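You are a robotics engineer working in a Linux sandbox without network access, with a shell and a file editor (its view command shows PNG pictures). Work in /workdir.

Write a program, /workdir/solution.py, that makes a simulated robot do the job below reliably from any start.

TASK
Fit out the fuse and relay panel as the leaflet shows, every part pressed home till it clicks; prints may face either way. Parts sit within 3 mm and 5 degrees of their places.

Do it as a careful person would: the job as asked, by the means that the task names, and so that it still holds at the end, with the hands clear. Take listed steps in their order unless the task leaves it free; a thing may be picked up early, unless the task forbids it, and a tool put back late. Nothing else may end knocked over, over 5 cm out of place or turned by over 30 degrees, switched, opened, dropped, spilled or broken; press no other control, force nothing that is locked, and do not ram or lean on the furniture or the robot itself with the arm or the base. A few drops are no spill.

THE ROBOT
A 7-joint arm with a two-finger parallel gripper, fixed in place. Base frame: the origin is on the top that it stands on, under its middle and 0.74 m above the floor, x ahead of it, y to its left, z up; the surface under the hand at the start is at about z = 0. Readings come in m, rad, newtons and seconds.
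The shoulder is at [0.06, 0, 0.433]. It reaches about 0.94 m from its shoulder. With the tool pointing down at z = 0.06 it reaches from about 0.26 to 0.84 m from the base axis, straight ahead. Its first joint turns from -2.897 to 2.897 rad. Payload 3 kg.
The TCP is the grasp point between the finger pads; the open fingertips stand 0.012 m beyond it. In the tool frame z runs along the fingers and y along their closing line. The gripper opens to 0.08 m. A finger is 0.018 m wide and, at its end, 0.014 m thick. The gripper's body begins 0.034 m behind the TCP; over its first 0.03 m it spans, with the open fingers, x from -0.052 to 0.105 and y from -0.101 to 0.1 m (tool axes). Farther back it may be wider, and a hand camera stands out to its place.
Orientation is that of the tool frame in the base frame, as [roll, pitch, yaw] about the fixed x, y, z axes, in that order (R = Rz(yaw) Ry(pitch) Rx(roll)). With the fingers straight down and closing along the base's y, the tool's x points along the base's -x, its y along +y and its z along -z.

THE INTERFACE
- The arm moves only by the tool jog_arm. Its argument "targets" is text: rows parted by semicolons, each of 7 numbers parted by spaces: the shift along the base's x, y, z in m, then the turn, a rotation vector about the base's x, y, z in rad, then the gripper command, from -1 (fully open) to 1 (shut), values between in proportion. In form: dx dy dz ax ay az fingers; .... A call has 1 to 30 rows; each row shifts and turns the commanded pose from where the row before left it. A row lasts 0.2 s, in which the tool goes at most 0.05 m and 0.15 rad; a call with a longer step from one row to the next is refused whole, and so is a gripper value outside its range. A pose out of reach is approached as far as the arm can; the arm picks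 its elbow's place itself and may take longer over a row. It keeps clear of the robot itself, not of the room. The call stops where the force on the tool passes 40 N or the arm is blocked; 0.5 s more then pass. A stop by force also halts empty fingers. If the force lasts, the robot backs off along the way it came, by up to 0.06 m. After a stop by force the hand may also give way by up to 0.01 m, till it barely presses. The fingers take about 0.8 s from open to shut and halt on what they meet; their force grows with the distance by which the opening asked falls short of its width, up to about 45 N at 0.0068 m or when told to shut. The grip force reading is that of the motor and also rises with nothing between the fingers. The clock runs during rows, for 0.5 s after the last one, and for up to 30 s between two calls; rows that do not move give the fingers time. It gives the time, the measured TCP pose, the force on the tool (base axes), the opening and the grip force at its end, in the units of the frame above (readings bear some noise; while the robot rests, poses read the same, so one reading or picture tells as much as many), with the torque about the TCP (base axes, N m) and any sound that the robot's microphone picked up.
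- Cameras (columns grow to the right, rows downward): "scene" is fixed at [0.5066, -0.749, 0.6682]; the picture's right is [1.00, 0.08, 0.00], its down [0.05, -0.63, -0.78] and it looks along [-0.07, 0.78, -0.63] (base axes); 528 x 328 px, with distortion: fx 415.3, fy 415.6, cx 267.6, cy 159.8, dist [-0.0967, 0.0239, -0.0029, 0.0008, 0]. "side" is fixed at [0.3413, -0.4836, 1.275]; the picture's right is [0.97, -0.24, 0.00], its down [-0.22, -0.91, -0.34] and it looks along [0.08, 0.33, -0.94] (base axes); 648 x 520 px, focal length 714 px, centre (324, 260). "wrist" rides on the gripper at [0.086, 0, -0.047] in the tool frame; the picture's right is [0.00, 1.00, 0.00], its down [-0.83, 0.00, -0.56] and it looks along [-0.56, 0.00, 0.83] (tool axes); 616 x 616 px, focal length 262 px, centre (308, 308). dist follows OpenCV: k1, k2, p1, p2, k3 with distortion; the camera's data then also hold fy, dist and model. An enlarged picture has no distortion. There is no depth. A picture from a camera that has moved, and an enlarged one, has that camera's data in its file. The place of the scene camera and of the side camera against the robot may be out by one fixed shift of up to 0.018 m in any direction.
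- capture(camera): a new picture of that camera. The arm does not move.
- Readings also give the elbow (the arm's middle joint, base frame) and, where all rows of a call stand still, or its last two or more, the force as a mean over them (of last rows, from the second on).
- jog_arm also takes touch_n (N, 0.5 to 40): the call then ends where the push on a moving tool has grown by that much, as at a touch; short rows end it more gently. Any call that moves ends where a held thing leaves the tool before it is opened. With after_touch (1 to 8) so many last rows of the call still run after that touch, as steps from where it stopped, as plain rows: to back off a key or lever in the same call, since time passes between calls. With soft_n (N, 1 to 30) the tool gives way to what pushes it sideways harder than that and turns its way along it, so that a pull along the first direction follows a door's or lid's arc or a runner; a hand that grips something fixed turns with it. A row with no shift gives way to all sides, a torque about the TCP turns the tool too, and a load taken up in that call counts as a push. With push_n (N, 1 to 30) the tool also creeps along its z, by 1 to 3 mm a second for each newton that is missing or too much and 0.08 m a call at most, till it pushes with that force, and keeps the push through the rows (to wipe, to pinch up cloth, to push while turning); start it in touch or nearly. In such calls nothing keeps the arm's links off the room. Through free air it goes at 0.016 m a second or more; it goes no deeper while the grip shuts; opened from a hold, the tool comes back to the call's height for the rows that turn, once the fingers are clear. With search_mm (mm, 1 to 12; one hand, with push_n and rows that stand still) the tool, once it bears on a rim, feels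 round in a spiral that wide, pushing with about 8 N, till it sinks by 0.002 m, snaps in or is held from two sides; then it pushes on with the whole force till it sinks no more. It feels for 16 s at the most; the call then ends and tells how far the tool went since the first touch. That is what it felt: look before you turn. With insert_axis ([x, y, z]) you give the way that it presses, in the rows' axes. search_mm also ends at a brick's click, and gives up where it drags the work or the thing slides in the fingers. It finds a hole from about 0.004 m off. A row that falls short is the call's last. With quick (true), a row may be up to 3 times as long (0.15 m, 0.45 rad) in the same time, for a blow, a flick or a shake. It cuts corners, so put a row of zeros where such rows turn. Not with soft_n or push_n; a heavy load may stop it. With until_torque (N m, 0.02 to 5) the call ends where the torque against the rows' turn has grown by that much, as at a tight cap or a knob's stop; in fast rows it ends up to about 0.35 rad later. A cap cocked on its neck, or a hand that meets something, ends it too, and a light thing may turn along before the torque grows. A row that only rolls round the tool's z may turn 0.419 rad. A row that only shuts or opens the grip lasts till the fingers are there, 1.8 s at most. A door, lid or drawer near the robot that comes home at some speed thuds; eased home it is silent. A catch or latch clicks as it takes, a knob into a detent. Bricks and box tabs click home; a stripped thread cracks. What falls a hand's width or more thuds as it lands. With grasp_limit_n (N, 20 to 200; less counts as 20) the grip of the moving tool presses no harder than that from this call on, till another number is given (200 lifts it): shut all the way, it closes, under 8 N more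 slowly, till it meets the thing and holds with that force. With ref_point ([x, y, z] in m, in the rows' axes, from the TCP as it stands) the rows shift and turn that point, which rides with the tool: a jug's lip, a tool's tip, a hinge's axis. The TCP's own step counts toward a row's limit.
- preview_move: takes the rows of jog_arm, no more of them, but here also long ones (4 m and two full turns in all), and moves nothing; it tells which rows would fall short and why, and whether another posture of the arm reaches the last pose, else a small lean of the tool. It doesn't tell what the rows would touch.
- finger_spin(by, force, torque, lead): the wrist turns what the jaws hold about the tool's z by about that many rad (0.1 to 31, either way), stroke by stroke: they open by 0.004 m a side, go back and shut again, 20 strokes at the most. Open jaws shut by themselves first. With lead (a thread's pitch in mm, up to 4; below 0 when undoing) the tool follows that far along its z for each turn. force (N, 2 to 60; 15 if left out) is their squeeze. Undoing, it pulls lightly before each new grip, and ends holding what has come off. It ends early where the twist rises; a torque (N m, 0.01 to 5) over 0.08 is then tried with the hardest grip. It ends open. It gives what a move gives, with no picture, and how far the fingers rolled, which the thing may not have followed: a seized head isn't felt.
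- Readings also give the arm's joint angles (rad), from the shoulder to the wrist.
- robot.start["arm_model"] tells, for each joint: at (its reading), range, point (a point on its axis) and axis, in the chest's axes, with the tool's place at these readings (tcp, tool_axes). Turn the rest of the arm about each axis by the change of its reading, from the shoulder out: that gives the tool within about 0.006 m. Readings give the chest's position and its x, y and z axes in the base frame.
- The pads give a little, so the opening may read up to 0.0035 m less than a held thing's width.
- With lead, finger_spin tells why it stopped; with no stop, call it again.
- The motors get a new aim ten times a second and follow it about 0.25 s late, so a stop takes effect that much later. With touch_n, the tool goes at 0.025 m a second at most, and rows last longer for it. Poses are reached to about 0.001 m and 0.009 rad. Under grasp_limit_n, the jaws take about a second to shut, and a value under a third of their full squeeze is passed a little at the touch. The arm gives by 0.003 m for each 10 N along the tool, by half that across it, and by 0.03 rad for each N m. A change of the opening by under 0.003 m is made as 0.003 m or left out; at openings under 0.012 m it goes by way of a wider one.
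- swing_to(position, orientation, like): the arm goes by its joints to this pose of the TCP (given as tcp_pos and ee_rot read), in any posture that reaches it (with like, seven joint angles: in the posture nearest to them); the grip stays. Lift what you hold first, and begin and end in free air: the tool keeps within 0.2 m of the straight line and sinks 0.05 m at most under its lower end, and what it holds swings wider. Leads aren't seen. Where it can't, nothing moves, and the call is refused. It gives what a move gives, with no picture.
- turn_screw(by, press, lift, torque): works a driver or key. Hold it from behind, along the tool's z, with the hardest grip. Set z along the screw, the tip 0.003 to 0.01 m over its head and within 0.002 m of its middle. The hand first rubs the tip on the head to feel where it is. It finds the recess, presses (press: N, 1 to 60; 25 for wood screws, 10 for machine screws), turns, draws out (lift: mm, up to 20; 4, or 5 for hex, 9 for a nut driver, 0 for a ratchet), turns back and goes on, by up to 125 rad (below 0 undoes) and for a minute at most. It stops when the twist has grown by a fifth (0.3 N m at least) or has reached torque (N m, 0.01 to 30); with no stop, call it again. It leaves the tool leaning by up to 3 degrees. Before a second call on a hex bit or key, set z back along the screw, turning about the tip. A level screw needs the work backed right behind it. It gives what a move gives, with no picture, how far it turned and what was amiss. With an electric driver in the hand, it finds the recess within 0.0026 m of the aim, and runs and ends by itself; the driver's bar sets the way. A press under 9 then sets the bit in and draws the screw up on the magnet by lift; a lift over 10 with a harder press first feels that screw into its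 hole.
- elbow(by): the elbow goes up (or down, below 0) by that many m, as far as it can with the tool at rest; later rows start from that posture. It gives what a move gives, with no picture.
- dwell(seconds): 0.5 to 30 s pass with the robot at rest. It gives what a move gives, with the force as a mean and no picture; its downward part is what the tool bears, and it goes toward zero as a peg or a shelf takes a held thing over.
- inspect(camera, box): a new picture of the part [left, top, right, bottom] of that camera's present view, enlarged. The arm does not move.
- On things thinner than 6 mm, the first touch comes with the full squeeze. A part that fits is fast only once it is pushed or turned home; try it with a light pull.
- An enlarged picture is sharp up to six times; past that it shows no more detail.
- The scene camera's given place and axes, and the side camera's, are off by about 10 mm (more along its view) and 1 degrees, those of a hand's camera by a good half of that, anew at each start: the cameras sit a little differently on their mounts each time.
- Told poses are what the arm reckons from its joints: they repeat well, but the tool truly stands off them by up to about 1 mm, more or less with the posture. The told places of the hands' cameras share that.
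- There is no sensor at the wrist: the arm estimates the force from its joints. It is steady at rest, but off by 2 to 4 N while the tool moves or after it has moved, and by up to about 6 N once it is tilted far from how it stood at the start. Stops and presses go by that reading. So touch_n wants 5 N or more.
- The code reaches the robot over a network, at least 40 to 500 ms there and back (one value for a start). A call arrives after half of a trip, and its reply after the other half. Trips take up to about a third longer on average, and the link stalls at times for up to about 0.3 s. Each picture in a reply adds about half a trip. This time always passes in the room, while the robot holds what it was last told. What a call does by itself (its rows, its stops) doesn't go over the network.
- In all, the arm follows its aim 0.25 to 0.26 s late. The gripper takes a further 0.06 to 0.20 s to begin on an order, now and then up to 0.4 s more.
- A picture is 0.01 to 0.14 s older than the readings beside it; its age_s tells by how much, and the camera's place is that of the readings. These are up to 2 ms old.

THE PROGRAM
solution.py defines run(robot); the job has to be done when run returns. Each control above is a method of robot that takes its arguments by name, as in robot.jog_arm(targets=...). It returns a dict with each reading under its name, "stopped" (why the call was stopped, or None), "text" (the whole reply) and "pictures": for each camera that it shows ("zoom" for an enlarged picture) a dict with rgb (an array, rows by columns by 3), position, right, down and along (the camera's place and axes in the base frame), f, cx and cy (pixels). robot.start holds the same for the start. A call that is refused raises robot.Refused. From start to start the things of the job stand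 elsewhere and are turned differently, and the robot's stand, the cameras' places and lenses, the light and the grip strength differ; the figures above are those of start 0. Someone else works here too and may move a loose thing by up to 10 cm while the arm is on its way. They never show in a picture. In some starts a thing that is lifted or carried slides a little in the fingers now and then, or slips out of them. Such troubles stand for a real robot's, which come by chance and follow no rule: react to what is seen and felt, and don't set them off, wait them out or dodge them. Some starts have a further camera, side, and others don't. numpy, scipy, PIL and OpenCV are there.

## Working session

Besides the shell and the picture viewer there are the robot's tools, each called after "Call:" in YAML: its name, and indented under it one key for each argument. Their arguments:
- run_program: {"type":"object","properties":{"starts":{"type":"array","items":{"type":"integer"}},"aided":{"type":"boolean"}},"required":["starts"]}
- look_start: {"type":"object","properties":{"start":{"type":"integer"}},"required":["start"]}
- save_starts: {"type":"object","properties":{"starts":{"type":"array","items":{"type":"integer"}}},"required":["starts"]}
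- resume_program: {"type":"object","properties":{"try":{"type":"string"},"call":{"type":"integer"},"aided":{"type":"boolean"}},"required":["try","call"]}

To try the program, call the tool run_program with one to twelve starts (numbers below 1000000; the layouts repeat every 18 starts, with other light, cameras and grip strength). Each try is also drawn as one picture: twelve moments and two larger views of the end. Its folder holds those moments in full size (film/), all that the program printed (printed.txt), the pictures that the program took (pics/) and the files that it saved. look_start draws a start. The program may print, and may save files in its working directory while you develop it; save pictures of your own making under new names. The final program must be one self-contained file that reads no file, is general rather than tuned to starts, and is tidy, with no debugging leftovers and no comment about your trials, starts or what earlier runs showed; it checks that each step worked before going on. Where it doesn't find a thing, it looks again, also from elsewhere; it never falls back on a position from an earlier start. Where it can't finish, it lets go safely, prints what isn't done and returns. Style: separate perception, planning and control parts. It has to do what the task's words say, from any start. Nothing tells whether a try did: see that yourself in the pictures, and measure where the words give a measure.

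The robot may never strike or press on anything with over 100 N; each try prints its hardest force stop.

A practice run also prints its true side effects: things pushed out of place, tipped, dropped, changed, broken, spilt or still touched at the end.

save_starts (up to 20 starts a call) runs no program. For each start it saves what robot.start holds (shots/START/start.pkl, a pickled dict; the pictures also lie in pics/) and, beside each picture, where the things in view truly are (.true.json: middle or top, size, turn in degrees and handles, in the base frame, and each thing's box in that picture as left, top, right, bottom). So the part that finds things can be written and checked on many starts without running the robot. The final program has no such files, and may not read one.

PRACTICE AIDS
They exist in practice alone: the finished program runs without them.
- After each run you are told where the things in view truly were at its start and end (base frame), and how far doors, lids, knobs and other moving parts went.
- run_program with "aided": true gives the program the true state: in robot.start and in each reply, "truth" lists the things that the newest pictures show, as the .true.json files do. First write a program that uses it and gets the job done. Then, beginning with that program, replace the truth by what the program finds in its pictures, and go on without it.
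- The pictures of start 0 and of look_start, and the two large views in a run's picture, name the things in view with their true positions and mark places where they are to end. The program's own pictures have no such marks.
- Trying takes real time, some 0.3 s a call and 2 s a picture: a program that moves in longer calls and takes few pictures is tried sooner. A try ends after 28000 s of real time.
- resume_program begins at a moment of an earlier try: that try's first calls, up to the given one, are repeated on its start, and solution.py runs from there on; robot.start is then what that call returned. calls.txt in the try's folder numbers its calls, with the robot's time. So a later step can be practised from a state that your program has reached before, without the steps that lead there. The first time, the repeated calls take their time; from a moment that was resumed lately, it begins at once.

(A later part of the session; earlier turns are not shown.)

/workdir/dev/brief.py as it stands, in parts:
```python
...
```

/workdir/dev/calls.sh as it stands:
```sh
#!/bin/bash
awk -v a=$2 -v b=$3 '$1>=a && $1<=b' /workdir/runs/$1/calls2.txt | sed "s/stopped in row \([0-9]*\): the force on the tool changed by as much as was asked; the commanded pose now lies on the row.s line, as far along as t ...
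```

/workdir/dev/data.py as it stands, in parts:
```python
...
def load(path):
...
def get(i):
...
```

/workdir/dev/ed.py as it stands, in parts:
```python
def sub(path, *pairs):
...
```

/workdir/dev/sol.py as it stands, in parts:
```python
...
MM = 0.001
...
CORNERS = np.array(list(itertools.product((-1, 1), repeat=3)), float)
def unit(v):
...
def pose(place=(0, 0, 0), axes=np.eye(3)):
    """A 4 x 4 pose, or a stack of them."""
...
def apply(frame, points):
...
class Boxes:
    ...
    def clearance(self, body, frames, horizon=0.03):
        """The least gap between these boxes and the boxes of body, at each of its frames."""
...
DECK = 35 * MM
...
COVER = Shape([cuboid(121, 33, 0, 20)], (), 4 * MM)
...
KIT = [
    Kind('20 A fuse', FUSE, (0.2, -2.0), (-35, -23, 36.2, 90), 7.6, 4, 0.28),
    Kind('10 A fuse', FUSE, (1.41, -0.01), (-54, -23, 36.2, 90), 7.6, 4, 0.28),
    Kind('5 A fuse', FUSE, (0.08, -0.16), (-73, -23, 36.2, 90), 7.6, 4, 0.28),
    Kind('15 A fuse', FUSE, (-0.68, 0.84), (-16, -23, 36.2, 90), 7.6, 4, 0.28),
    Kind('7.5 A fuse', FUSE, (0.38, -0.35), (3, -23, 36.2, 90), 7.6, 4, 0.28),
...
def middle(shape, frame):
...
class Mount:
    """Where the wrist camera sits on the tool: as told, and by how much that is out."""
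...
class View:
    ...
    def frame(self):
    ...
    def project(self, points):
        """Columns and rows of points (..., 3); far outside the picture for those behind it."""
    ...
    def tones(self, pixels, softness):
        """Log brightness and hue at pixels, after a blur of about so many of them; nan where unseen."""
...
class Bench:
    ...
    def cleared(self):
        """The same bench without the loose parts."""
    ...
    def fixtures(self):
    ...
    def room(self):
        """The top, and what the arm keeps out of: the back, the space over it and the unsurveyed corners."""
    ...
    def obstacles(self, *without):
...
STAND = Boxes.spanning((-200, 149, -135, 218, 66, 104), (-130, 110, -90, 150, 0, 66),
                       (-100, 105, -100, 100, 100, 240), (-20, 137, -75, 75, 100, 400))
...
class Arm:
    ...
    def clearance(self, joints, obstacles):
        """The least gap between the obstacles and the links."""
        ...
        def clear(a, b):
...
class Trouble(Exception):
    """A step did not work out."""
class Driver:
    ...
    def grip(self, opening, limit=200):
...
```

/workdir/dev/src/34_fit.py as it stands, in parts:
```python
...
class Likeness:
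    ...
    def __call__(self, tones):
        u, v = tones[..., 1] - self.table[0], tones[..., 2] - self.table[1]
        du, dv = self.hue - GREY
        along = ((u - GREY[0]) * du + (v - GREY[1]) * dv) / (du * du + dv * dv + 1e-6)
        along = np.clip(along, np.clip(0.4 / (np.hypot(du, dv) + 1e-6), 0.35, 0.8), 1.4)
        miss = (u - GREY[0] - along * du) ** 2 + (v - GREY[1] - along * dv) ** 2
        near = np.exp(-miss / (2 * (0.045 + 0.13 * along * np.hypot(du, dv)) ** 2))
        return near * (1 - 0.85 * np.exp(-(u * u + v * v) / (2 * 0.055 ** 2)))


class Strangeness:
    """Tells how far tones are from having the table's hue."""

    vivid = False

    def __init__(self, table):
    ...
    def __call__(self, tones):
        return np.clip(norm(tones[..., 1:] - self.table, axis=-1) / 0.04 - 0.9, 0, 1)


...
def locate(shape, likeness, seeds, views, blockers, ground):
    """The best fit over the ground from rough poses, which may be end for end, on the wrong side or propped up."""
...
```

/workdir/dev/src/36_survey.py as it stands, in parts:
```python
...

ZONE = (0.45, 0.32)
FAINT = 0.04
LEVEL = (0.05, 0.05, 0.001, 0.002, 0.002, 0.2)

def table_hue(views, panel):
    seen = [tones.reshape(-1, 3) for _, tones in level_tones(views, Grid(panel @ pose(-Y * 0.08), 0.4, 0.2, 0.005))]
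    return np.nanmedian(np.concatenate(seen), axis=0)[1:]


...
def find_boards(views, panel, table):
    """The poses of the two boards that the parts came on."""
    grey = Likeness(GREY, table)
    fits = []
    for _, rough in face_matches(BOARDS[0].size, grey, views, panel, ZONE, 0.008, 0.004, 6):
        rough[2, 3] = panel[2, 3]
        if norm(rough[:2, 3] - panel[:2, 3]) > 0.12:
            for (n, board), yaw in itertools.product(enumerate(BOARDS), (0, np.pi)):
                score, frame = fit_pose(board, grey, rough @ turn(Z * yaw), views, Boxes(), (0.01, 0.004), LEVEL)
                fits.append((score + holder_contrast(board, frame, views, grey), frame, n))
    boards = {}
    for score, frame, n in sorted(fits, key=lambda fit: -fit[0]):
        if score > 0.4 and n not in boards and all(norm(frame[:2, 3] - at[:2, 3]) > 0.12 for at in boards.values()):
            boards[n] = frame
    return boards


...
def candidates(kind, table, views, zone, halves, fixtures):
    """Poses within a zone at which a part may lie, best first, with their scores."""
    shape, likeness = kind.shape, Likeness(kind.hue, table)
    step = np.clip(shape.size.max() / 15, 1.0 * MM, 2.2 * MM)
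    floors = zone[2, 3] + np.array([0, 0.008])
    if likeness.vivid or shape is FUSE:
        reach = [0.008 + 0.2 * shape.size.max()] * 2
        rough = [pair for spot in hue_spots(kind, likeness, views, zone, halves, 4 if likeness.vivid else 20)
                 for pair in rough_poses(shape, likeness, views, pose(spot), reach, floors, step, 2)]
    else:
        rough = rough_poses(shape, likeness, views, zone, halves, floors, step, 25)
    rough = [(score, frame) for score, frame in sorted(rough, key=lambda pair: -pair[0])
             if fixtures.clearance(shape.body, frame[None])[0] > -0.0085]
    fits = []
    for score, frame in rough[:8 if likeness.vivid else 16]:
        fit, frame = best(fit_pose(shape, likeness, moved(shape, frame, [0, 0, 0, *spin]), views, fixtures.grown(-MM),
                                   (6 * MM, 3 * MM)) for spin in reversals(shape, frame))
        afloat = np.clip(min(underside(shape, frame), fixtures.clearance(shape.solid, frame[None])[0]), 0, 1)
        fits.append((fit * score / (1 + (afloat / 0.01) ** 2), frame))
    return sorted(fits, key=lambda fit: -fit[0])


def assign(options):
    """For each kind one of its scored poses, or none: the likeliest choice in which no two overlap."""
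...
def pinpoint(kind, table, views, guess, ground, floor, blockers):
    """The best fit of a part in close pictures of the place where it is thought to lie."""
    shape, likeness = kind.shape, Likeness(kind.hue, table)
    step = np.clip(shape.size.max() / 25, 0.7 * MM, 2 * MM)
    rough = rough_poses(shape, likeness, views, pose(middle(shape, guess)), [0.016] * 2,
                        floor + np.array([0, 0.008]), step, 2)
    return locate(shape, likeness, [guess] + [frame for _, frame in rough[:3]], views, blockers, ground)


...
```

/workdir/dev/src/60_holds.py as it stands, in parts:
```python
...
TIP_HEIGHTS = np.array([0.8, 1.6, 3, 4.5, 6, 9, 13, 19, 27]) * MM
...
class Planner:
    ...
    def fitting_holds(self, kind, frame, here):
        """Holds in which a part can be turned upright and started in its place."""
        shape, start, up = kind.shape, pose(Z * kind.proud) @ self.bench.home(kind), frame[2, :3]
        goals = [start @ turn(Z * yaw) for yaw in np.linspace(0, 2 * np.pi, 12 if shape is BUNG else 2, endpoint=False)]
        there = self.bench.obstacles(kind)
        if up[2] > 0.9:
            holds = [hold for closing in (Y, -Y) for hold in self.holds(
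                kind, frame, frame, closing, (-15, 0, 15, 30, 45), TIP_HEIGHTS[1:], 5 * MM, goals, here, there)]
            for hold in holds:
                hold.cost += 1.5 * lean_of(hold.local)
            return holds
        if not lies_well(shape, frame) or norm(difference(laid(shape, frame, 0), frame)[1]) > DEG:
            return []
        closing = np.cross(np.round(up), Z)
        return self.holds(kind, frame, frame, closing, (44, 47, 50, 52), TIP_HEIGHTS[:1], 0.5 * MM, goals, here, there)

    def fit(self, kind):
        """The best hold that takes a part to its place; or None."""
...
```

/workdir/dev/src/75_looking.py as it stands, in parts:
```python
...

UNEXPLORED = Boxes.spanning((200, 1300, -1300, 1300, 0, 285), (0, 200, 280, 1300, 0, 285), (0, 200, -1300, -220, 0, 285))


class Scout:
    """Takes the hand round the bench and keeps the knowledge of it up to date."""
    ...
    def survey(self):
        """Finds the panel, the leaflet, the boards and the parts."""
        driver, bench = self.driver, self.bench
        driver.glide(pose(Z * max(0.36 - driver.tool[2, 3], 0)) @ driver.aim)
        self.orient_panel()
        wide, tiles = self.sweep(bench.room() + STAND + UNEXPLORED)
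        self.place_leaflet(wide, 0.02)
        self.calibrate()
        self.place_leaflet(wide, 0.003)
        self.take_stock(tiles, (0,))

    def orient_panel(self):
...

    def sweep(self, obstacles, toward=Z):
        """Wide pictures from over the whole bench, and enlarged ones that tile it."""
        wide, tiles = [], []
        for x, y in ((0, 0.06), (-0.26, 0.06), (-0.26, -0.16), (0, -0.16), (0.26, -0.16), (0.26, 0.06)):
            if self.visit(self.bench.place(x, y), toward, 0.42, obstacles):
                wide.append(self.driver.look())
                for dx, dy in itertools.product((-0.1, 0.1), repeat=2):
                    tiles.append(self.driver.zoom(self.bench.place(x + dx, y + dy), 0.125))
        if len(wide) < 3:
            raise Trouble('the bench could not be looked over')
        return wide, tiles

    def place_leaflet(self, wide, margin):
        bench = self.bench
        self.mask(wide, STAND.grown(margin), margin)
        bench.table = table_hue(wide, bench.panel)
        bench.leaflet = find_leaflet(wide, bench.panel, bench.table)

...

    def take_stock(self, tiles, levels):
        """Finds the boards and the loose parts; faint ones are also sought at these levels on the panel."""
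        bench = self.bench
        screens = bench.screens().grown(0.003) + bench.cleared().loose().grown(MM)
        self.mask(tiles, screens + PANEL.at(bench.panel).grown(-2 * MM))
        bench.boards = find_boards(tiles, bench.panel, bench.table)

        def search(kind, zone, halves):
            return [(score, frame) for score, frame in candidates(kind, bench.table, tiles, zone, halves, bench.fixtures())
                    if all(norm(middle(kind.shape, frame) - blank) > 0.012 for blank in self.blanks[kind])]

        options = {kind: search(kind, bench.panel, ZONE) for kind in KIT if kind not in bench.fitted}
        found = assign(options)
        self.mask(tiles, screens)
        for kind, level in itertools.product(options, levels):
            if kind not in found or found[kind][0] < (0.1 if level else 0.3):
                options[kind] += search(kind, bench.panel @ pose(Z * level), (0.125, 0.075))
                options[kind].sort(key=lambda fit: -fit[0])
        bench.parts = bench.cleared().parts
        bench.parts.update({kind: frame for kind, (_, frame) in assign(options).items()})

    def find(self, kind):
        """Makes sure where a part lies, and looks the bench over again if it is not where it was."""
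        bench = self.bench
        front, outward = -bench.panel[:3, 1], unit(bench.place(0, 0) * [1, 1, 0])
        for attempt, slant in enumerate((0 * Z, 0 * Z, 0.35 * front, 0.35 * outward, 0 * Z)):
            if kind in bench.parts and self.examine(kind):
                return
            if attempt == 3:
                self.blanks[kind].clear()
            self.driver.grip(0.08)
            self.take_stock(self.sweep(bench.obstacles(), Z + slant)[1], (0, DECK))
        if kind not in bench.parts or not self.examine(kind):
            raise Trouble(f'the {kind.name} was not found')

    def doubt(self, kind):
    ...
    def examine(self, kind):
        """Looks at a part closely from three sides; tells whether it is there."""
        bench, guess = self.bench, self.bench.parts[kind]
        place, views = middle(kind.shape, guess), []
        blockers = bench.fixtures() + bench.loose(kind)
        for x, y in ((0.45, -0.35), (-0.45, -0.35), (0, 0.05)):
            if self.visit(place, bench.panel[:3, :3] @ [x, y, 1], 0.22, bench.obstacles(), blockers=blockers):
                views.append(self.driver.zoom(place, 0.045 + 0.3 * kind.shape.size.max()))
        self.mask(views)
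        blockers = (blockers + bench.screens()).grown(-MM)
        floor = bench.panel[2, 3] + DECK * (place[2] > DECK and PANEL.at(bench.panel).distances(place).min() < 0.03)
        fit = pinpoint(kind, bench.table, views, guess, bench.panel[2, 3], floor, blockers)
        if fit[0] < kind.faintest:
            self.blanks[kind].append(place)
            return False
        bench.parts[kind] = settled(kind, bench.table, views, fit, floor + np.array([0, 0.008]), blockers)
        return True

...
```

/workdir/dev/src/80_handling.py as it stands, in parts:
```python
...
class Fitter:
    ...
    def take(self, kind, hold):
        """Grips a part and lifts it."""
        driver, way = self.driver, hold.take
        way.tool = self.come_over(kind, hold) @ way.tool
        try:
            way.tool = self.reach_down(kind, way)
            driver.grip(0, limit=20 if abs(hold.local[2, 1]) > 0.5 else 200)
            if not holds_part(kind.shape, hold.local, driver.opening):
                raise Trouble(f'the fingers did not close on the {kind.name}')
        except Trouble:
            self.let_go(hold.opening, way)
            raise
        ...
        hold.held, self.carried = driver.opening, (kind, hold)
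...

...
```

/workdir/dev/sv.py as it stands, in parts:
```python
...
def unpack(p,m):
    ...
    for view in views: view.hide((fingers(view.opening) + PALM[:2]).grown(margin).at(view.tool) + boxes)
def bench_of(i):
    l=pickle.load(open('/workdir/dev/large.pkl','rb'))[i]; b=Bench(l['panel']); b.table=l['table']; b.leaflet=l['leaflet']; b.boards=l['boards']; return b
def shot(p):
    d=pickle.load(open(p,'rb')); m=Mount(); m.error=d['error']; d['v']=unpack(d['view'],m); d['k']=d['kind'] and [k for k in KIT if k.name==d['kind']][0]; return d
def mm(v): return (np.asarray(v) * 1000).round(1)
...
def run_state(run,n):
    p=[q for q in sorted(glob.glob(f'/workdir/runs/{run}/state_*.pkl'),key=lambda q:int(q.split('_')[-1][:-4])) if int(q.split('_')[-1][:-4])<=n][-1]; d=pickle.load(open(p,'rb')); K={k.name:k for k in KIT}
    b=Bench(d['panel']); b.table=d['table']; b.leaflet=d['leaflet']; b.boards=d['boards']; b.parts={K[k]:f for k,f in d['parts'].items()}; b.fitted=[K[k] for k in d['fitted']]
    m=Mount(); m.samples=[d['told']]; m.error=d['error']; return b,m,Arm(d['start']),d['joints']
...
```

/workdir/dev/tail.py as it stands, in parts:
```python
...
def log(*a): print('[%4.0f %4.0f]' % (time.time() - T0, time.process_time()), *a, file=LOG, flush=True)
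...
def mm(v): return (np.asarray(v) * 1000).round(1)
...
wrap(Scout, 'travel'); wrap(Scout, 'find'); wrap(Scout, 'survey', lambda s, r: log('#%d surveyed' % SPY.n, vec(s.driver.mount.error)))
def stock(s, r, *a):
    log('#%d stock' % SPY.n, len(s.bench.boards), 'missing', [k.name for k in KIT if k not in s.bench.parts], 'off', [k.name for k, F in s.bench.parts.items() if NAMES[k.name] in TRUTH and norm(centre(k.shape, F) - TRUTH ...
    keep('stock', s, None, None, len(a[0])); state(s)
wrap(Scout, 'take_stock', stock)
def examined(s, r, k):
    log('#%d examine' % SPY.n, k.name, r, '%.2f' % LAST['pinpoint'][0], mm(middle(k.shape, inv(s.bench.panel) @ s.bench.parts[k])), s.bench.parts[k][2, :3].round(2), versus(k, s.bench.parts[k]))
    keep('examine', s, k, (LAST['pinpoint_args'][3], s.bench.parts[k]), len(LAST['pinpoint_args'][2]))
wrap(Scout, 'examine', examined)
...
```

```bash
cd /workdir/dev; python3 brief.py '026_start4' '.' 412 480 | cut -c1-140; bash calls.sh 026_start4 430 444 200; python3 brief.py '026_start7' '.' 360 440 | cut -c1-140;  python3 brief.py '026_*' '.' | grep -B3 -A2 'DONE fuse cover' | grep -E 'held|enter|press' | cut -c1-140
```

```text
== 026_start4
#412 set down [100 -160 10]
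#419 examine fuse cover True 0.24 [98.6 -159.5 10 ] [0 0 1] err [0.5 1 -0.1] tilt 0/0
#419 take fuse cover FIT cost 0.7 lean 0->0 closing [0 1 0] [0 0 13.6]
#424 sight 0.17 [-0.1 -0.2 0 ] -0.0
#425 down 0.6 [-0.3 0.2 1.6 0.1 0 -0.2]
#427 took 32.4 of 33.0
#430 panel [0 0 0.4 0 0 0 ]
#432 held False [0.2 0 0.5] [-0.1 -0.5 0 ] err [-0.9 0 -0.1] tilt 0/0
#433 enter [0.3 -0.4 -0.8] F8
#435 jog_arm ['heard: thud']
#444 press TROUBLE the fuse cover did not go home
#444 press 2.6 F23 2.6 F28 2.5 F33 2.5 F33 2.5 F33
#450 examine fuse cover True 0.28 [-23.5 -26.2 45 ] [0 0 1] err [0.7 -0.2 -2.1] tilt 0/0
#450 take fuse cover FIT cost 0.7 lean 0->0 closing [0 -1 -0] [0 0 15]
#454 sight 0.17 [0.2 0.9 0 ] -0.1
#455 down 0.0 [0.4 0 -0.1 0.1 0 -0.1]
#457 took 32.6 of 33.0
#459 panel [0.1 0.1 0.1 0 0 0 ]
#461 held False [0.3 0.3 1.2] [-0.1 -1.4 0.7] err [1.4 -0.2 -2.1] tilt 0/0
#462 enter [0.7 -0.4 -1.6] F4
#469 DONE fuse cover
#469 press -0.2 F19c
#477 examine starter relay True 0.54 [276.1 -166.1 10 ] [0 1 -0] err [0.2 1 -0.1] tilt 90/90
#477 take starter relay move cost 1.5 lean 30->30 closing [-1 0 -0] [0 5.7 12.5]
end 801 453412
431 815.4 {'0.000038 -0.000005 -0.014221 -0.000056 -0.000080 -0.000033 1.000000 x5'} [0.5758, -0.0069, 0.0882] [3.142, 0.0, 3.14] F [0.5, -0.1, 0.9] w 0.0322 37.8 []
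433 821.0 {'0 0 -0.004900 0 0 0 1.000000 x21', 'touch_n': 16} [0.5763, -0.0068, 0.0476] [-3.138, 0.0, 3.14] F [-2.7, -0.8, 7.6] w 0.0322 38.3 []
434 822.6 {'0 0 0 0 0 0 0.075000 x1', 'grasp_limit_n': 200} [0.5759, -0.0057, 0.048] [-3.135, 0.0, 3.142] F [-1.3, 2.8, 1.4] w 0.0369 0.1 []
435 824.9 {'0 0 0.005000 0 0 0 0.075000 x7'} [0.5753, -0.0065, 0.1588] [-3.138, 0.002, 3.14] F [2.1, 1.4, -1.1] w 0.0373 0.2 ['heard: thud']
436 826.3 {'0 0 0 0 0 0 1.000000 x1', 'grasp_limit_n': 200} [0.5755, -0.0062, 0.1593] [3.14, -0.002, 3.14] F [2.0, 0.6, -1.3] w 0.0 27.7 []
437 827.5 swing_to {} [0.5753, -0.0062, 0.1785] [3.14, -0.002, 3.14] F [-0.4, 0.0, 0.1] w 0.0 26.8 []
438 829.3 {'0 0 -0.016300 0 0 0 1.000000 x5'} [0.5761, -0.0064, 0.0968] [3.14, -0.002, 3.14] F [1.4, 1.0, 0.8] w 0.0 27.5 []
439 834.5 {'0 0 -0.004667 0 0 0 1.000000 x22', 'touch_n': 36} [0.5766, -0.0064, 0.0695] [3.14, 0.002, 3.14] F [-7.0, 1.0, 23.2] w 0.0 27.2 []
440 836.0 {'0 0 0 0 0 0 1.000000 x3', 'touch_n': 36} [0.5767, -0.0064, 0.0695] [3.14, 0.002, 3.14] F [-9.3, 0.9, 28.4] w 0.0 27.4 []
441 837.4 {'0 0 0 0 0 0 1.000000 x3', 'touch_n': 36} [0.5768, -0.0064, 0.0694] [3.14, 0.002, 3.14] F [-11.3, 0.9, 33.3] w 0.0 27.5 []
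442 838.6 {'0 0 0 0 0 0 1.000000 x2', 'touch_n': 36} [0.577, -0.0064, 0.0694] [3.14, 0.002, 3.14] F [-10.9, 0.8, 33.0] w 0.0 26.9 []
443 839.9 {'0 0 0 0 0 0 1.000000 x2', 'touch_n': 36} [0.5771, -0.0064, 0.0694] [3.14, 0.002, 3.14] F [-10.8, 0.9, 32.9] w 0.0 27.8 []
444 842.5 {'0 0 0.003750 0 0 0 1.000000 x9'} [0.5753, -0.0061, 0.1774] [3.14, 0.0, 3.14] F [0.7, -1.0, -0.2] w 0.0 27.5 []
== 026_start7
#363 examine fuse cover True 0.18 [-114.5 137.9 10 ] [0 0 1] err [-0.5 0.8 0 ] tilt 0/0
#363 slide fuse cover lean 0 [-70 -50 0]
#366 sight 0.14 [-0.1 0.3 0 ] -0.0
#372 slid to [-184.5 88 10 ]
#379 examine fuse cover True 0.15 [-171.4 101.6 10 ] [0 0 1] err [-0.3 0.4 0 ] tilt 0/0
#379 take fuse cover FIT cost 0.7 lean 0->0 closing [0 1 0] [0 0 13.6]
#384 sight 0.15 [0.1 0.1 0 ] 0.2
#385 down 0.8 [0 0.3 1.6 -0.1 0 0.2]
#387 took 32.4 of 33.0
#389 panel [0.3 -0.4 0.2 0 0 0 ]
#391 held False [0.7 0 -1.7] [-0.1 1.4 0.3] err [-0.1 0.2 0.4] tilt 0/0
#392 enter [0 -0.6 -0.4] F8
#403 press TROUBLE the fuse cover did not go home
#403 press 3.0 F25 3.0 F29 3.1 F34 3.1 F34 3.1 F34
#411 examine fuse cover True 0.35 [-22.2 -19.2 47 ] [-0.02 -0.09 1 ] err [0 0.7 0.1] tilt 5/6
#411 take fuse cover FIT cost 1.1 lean 5->1 closing [0 1 0] [-0.1 0 13.9]
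#415 sight 0.24 [-0.7 -0.3 0 ] -0.3
#416 down 0.0 [0.3 0.6 -0.5 0.1 0.3 -0.3]
#418 took 32.4 of 33.0
#420 panel [-0.2 0.3 -0.2 0 0 0 ]
#422 held False [1.4 -0.1 -1.2] [-0.2 1.4 0.2] err [-1 0.4 0.4] tilt 0/0
#423 enter [0.3 0.6 -0.3] F9
#430 DONE fuse cover
#430 press 0.1 F19c
#439 examine starter relay True 0.35 [204.1 -210.6 12.4] [-0.38 0.92 -0.04] err [0.7 0 -1.4] tilt 92/90
#439 take starter relay move cost 1.4 lean 22->2 closing [1 0 0] [0 14.5 14.1]
end 751 453172
#378 held False [1 0.3 -0.9] [-0.3 1.1 0 ] err [0 -0.1 -0.2] tilt 0/0
#379 enter [-0.3 0.6 -1 ] F8
#386 press -0.5 F18c
#420 held False [-0.7 -0.2 0.5] [0 2.8 0.7] err [0.1 0.3 -0.5] tilt 0/0
#421 enter [0.4 -0.3 -1.4] F5
#428 press -1.2 F14c
#554 held False [0.1 0.1 -0.3] [-0.1 0.1 0 ] err [0.3 1.2 0 ] tilt 0/0
#555 enter [0.4 -0.1 -0.4] F10
#562 press 0.2 F18c
#461 held False [0.3 0.3 1.2] [-0.1 -1.4 0.7] err [1.4 -0.2 -2.1] tilt 0/0
#462 enter [0.7 -0.4 -1.6] F4
#469 press -0.2 F19c
#496 held False [-1.9 0.1 0.7] [-0.1 -0.3 -0.2] err [1.2 -0.4 -0.9] tilt 0/0
#497 enter [1.4 -0.2 -1 ] F8
#504 press -0.3 F18c
#422 held False [1.4 -0.1 -1.2] [-0.2 1.4 0.2] err [-1 0.4 0.4] tilt 0/0
#423 enter [0.3 0.6 -0.3] F9
#430 press 0.1 F19c
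```

```bash
cd /workdir/dev; for a in "7 392 394" "7 423 425" "1 379 381" "2 421 423" "3 555 557" "4 462 464" "6 497 499"; do set -- $a; echo "-- $a"; bash calls.sh 026_start$1 $2 $3 200 | cut -d'}' -f2; done
```

```text
-- 7 392 394
 [0.4751, 0.3071, 0.0479] [3.14, 0.0, -0.003] F [-1.4, 1.6, 8.1] w 0.0324 33.8 []
 [0.4749, 0.3086, 0.0488] [3.14, -0.002, -0.002] F [1.5, 6.3, 2.3] w 0.0367 0.1 []
 [0.4749, 0.3067, 0.1592] [-3.141, -0.002, -0.003] F [1.9, 1.0, 0.5] w 0.0374 0.1 []
-- 7 423 425
 [0.4744, 0.3078, 0.0499] [3.136, 0.016, -3.138] F [-1.0, -1.1, 9.2] w 0.0324 33.5 []
 [0.4743, 0.3077, 0.0499] [3.138, 0.014, -3.138] F [2.9, 0.3, -0.4] w 0.0374 0.1 []
 [0.4738, 0.3069, 0.16] [3.138, 0.016, -3.138] F [2.1, 0.5, 0.9] w 0.0374 0.1 []
-- 1 379 381
 [0.3696, 0.3071, 0.0521] [-3.142, 0.004, -3.138] F [-1.6, -0.7, 8.5] w 0.0322 35.1 []
 [0.3694, 0.3072, 0.0522] [-3.14, 0.004, -3.138] F [-0.3, 0.9, -0.3] w 0.0372 0.1 []
 [0.3699, 0.3064, 0.1624] [-3.142, 0.004, -3.138] F [-1.7, 0.2, -1.3] w 0.0372 0.0 []
-- 2 421 423
 [0.5541, 0.1904, 0.0469] [-3.141, 0.002, -2.353] F [-3.3, -1.1, 5.0] w 0.0323 32.5 []
 [0.554, 0.1904, 0.0469] [-3.141, 0.002, -2.353] F [-1.1, 0.0, -0.4] w 0.0374 0.0 []
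 [0.5538, 0.1896, 0.1595] [-3.14, 0.002, -2.353] F [-0.3, 1.2, -1.0] w 0.0374 0.0 []
-- 3 555 557
 [0.4256, 0.2577, 0.0477] [-3.141, 0.0, -3.142] F [-2.6, -3.7, 10.1] w 0.0325 37.5 []
 [0.4255, 0.2576, 0.0478] [-3.141, 0.0, -3.14] F [-0.7, -0.4, -0.1] w 0.0375 0.1 []
 [0.4243, 0.2574, 0.1584] [-3.141, 0.0, -3.14] F [-1.7, -0.6, -1.4] w 0.0375 0.0 []
-- 4 462 464
 [0.5762, -0.0068, 0.0498] [-3.138, 0.007, 3.14] F [1.7, -1.0, 4.1] w 0.0326 37.9 []
 [0.5761, -0.0068, 0.0497] [-3.138, 0.009, 3.14] F [0.7, 0.8, 0.4] w 0.0374 0.1 []
 [0.5751, -0.0065, 0.1603] [-3.141, 0.002, 3.14] F [2.1, -0.6, -0.2] w 0.0374 0.1 []
-- 6 497 499
 [0.4826, -0.048, 0.0538] [3.138, -0.262, 2.359] F [-1.3, -5.0, 8.4] w 0.0323 38.7 []
 [0.4826, -0.0481, 0.054] [3.14, -0.262, 2.359] F [-1.0, -2.6, 0.6] w 0.0374 0.1 []
 [0.4825, -0.0468, 0.1644] [3.14, -0.26, 2.359] F [-1.3, -0.8, -2.4] w 0.0374 0.1 []
```

```bash
cd /workdir/dev; cat > e1.py <<'E'
from ed import sub
sub('src/34_fit.py',
 ("        u, v = tones[..., 1] - self.table[0], tones[..., 2] - self.table[1]\n","        u, v = tones[..., 1] - self.table[1], tones[..., 2] - self.table[2]\n"),
 ("norm(tones[..., 1:] - self.table, axis=-1)","norm(tones[..., 1:] - self.table[1:], axis=-1)"),
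 ('''        return near * (1 - 0.85 * np.exp(-(u * u + v * v) / (2 * 0.055 ** 2)))
''','''        return near * (1 - 0.85 * np.exp(-(u * u + v * v) / (2 * 0.055 ** 2)))

    def rules_out(self, shape, frame, views):
        """Whether the place of a pale part is as dark as the panel, whose sockets resemble such parts."""
        points = apply(frame, shape.middle + CORNERS * shape.size / 4)
        levels = np.array([view.tones(view.project(points), 2)[:, 0] for view in views if not self.vivid])
        return np.sum(levels < self.table[0] - 1) > np.sum(levels > self.table[0] - 1)
'''))
sub('src/36_survey.py',
 ("def table_hue(views, panel):","def table_tone(views, panel):"),
 ("    return np.nanmedian(np.concatenate(seen), axis=0)[1:]","    return np.nanmedian(np.concatenate(seen), axis=0)"),
 ("ZONE = (0.45, 0.32)\n",""),
 ("views, panel, ZONE, 0.008, 0.004, 6)","views, panel, (0.45, 0.32), 0.008, 0.004, 6)"),
 ("             if fixtures.clearance(shape.body, frame[None])[0] > -0.0085]","             if fixtures.clearance(shape.body, frame[None])[0] > -0.0085 and not likeness.rules_out(shape, frame, views)]"),
 ("    return locate(shape, likeness, [guess] + [frame for _, frame in rough[:3]], views, blockers, ground)",
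  "    score, frame = locate(shape, likeness, [guess] + [frame for _, frame in rough[:3]], views, blockers, ground)\n    return (0 if likeness.rules_out(shape, frame, views) else score), frame"))
sub('src/75_looking.py',
 ("(0, 200, -1300, -220, 0, 285))\n","(0, 200, -1300, -220, 0, 285))\nNEAR, FAR = (0.26, 0, -0.26), (0.5, 0.25, 0, -0.25, -0.5)\n"),
 ("        wide, tiles = self.sweep(bench.room() + STAND + UNEXPLORED)","        wide, tiles = self.sweep(NEAR, -0.16, Z, bench.room() + STAND + UNEXPLORED)"),
 ("        self.take_stock(tiles, (0,))\n","        self.choose(self.take_stock(tiles, NEAR, (0,)))\n"),
 ('''    def sweep(self, obstacles, toward=Z):
        """Wide pictures from over the whole bench, and enlarged ones that tile it."""
        wide, tiles = [], []
        for x, y in ((0, 0.06), (-0.26, 0.06), (-0.26, -0.16), (0, -0.16), (0.26, -0.16), (0.26, 0.06)):
''','''    def sweep(self, columns, front, toward, obstacles):
        """Wide pictures from over the bench, along its back and its front, and enlarged ones that tile it."""
        wide, tiles = [], []
        for x, y in [(x, 0.06) for x in columns] + [(x, front) for x in columns[::-1]]:
'''),
 ("table_hue(wide","table_tone(wide"),
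 ('''    def take_stock(self, tiles, levels):
        """Finds the boards and the loose parts; faint ones are also sought at these levels on the panel."""
''','''    def take_stock(self, tiles, columns, levels):
        """Finds the boards, and the poses that each loose part may have.

        Faint ones are also sought at these levels on the panel.
        """
'''),
 ('''
        def search(kind, zone, halves):
            return [(score, frame) for score, frame in candidates(kind, bench.table, tiles, zone, halves, bench.fixtures())
                    if all(norm(middle(kind.shape, frame) - blank) > 0.012 for blank in self.blanks[kind])]

        options = {kind: search(kind, bench.panel, ZONE) for kind in KIT if kind not in bench.fitted}
        found = assign(options)
''','''
        def search(kind, zone, halves):
            return candidates(kind, bench.table, tiles, bench.panel @ pose(zone), halves, bench.fixtures())

        options = {kind: search(kind, -Y * 0.055, (max(columns) + 0.19, 0.375)) for kind in KIT if kind not in bench.fitted}
        found = self.choose(options)
'''),
 ('''            if kind not in found or found[kind][0] < (0.1 if level else 0.3):
                options[kind] += search(kind, bench.panel @ pose(Z * level), (0.125, 0.075))
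                options[kind].sort(key=lambda fit: -fit[0])
        bench.parts = bench.cleared().parts
        bench.parts.update({kind: frame for kind, (_, frame) in assign(options).items()})
''','''            if kind not in found or found[kind][0] < (0.1 if level else 0.3):
                options[kind] += search(kind, Z * level, (0.125, 0.075))
                options[kind].sort(key=lambda fit: -fit[0])
        return options

    def choose(self, options):
        """Takes the loose parts to lie at the likeliest of their poses, other than where they were sought in vain."""
        found = assign({kind: [(score, frame) for score, frame in fits
                               if all(norm(middle(kind.shape, frame) - blank) > 0.012 for blank in self.blanks[kind])]
                        for kind, fits in options.items()})
        self.bench.parts = {**self.bench.cleared().parts, **{kind: frame for kind, (_, frame) in found.items()}}
        return found
'''),
 ('''        front, outward = -bench.panel[:3, 1], unit(bench.place(0, 0) * [1, 1, 0])
        for attempt, slant in enumerate((0 * Z, 0 * Z, 0.35 * front, 0.35 * outward, 0 * Z)):
            if kind in bench.parts and self.examine(kind):
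                return
            if attempt == 3:
                self.blanks[kind].clear()
            self.driver.grip(0.08)
            self.take_stock(self.sweep(bench.obstacles(), Z + slant)[1], (0, DECK))
        if kind not in bench.parts or not self.examine(kind):
            raise Trouble(f'the {kind.name} was not found')
''','''        if self.examine(kind):
            return
        self.driver.grip(0.08)
        front, outward = Z - 0.35 * bench.panel[:3, 1], Z + 0.35 * unit(bench.place(0, 0) * [1, 1, 0])
        for attempt, (columns, toward) in enumerate(((NEAR, Z), (FAR, Z), (NEAR, front), (NEAR, outward), (FAR, front))):
            if attempt == 3:
                self.blanks[kind].clear()
            options = self.take_stock(self.sweep(columns, -0.22, toward, bench.obstacles())[1], columns, (0, DECK))
            for _ in range(3):
                self.choose(options)
                if self.examine(kind):
                    return
        raise Trouble(f'the {kind.name} was not found')
'''),
 ('''        bench, guess = self.bench, self.bench.parts[kind]
        place, views = middle(kind.shape, guess), []
''','''        bench, guess = self.bench, self.bench.parts.get(kind)
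        if guess is None:
            return False
        place, views = middle(kind.shape, guess), []
'''))
sub('src/60_holds.py',("(-15, 0, 15, 30, 45), TIP_HEIGHTS[1:], 5 * MM","(-15, 0, 15, 30, 45), TIP_HEIGHTS[3:], 5 * MM"))
sub('src/80_handling.py',("            driver.grip(0, limit=20 if abs(hold.local[2, 1]) > 0.5 else 200)","            driver.grip(0, limit=20 if kind.shape is COVER or abs(hold.local[2, 1]) > 0.5 else 200)"))
sub('tail.py',
 ("def stock(s, r, *a):\n    log(","def stock(s, r, *a):\n    s.choose(r); log("),
 ("def examined(s, r, k):\n","def examined(s, r, k):\n    if k not in s.bench.parts: return\n"))
sub('sv.py',("def bench_of(i):","def pad(t): return np.array([4.85,*t]) if len(t)==2 else t\ndef bench_of(i):"),("b.table=l['table']","b.table=pad(l['table'])"),("d=pickle.load(open(p,'rb')); m=Mount(); m.error=d['error']; d['v']","d=pickle.load(open(p,'rb')); d['table']=pad(d['table']); m=Mount(); m.error=d['error']; d['v']"),("b.table=d['table']","b.table=pad(d['table'])"))
E
python3 e1.py && python3 build.py tail.py
cat > t_stock.py <<'E'
from sv import *
run,n=sys.argv[1],sys.argv[2]
d=shot(f'/workdir/runs/{run}/shot_{n}_stock.pkl'); b,m,arm,j=run_state(run,int(n))
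vs=[unpack(p,m) for p in d['views']]
b.table=table_tone(vs,b.panel)
s=Scout.__new__(Scout); s.bench=b; s.blanks={k:[] for k in KIT}
t=time.process_time(); o=s.take_stock(vs,NEAR if len(sys.argv)<4 else FAR,(0,DECK)); f=s.choose(o); print('cpu',time.process_time()-t)
for k,fits in o.items(): print(k.name, k in f and round(f[k][0],2), [(round(sc,2),mm(middle(k.shape,inv(b.panel)@F)).round().astype(int).tolist()) for sc,F in fits[:4]])
E
OMP_NUM_THREADS=1 python3 t_stock.py 026_start3 761 & OMP_NUM_THREADS=1 python3 t_stock.py 026_start6 168 > /tmp/o2; wait; cat /tmp/o2
```

```text
cpu 9.116425992
flasher unit 0.25 [(np.float64(0.25), [58, -332, 15]), (np.float64(0.19), [58, -332, 15]), (np.float64(0.12), [-5, -191, 13]), (np.float64(0.06), [10, 90, 17])]
ignition unit 0.55 [(np.float64(0.55), [384, -115, 11]), (np.float64(0.37), [382, -118, 13]), (np.float64(0.16), [376, -107, 21]), (np.float64(0.13), [376, -116, 22])]
diode block 0.84 [(np.float64(0.84), [-6, -196, 7]), (np.float64(0.53), [-6, -195, 21]), (np.float64(0.46), [-6, -196, 9]), (np.float64(0.44), [-5, -190, 12])]
test port bung 0.62 [(np.float64(0.62), [13, 92, 7]), (np.float64(0.28), [10, 92, 9]), (np.float64(0.18), [10, 91, 19]), (np.float64(0.18), [10, 95, 7])]
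cpu 21.524321391
10 A fuse 0.84 [(np.float64(0.84), [-218, -169, 4]), (np.float64(0.37), [336, -149, 10]), (np.float64(0.29), [-221, -168, 4]), (np.float64(0.21), [334, -143, 7])]
5 A fuse 0.84 [(np.float64(0.84), [-337, 92, 3]), (np.float64(0.26), [-338, 88, 9]), (np.float64(0.21), [-336, 98, 3]), (np.float64(0.17), [-122, 3, 6])]
15 A fuse 0.55 [(np.float64(0.55), [-134, 90, 4]), (np.float64(0.22), [-136, 88, 6]), (np.float64(0.16), [114, 84, 17]), (np.float64(0.16), [119, 76, 14])]
7.5 A fuse 0.57 [(np.float64(0.57), [-122, 3, 7]), (np.float64(0.33), [-337, 93, 3]), (np.float64(0.19), [362, -61, 6]), (np.float64(0.17), [-123, 3, 10])]
30 A fuse 0.6 [(np.float64(0.6), [-77, -138, 4]), (np.float64(0.3), [254, -201, 2]), (np.float64(0.28), [253, -197, 7]), (np.float64(0.26), [261, -200, 15])]
fuse cover 0.31 [(np.float64(0.31), [6, 82, 15]), (np.float64(0.21), [-305, -22, 19]), (np.float64(0.12), [-262, 23, 7]), (np.float64(0.11), [-174, -22, 8])]
starter relay 0.66 [(np.float64(0.66), [366, -49, 9]), (np.float64(0.39), [367, -47, 7]), (np.float64(0.38), [366, -49, 9]), (np.float64(0.28), [366, -50, 10])]
lamp relay 0.43 [(np.float64(0.43), [139, -56, 14]), (np.float64(0.33), [137, -57, 15]), (np.float64(0.3), [138, -56, 15]), (np.float64(0.25), [-308, 25, 7])]
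flasher unit 0.28 [(np.float64(0.28), [170, -124, 12]), (np.float64(0.24), [170, -124, 12]), (np.float64(0.14), [141, -55, 11]), (np.float64(0.12), [-40, 75, 14])]
ignition unit 0.7 [(np.float64(0.7), [131, 96, 10]), (np.float64(0.37), [132, 94, 24]), (np.float64(0.36), [129, 94, 12]), (np.float64(0.23), [130, 94, 26])]
diode block 1.03 [(np.float64(1.03), [257, -206, 3]), (np.float64(0.82), [257, -205, 14]), (np.float64(0.44), [258, -205, 16]), (np.float64(0.37), [254, -200, 13])]
test port bung 0.64 [(np.float64(0.64), [337, -145, 8]), (np.float64(0.29), [337, -148, 5]), (np.float64(0.27), [337, -148, 5]), (np.float64(0.16), [-216, -166, 11])]
```

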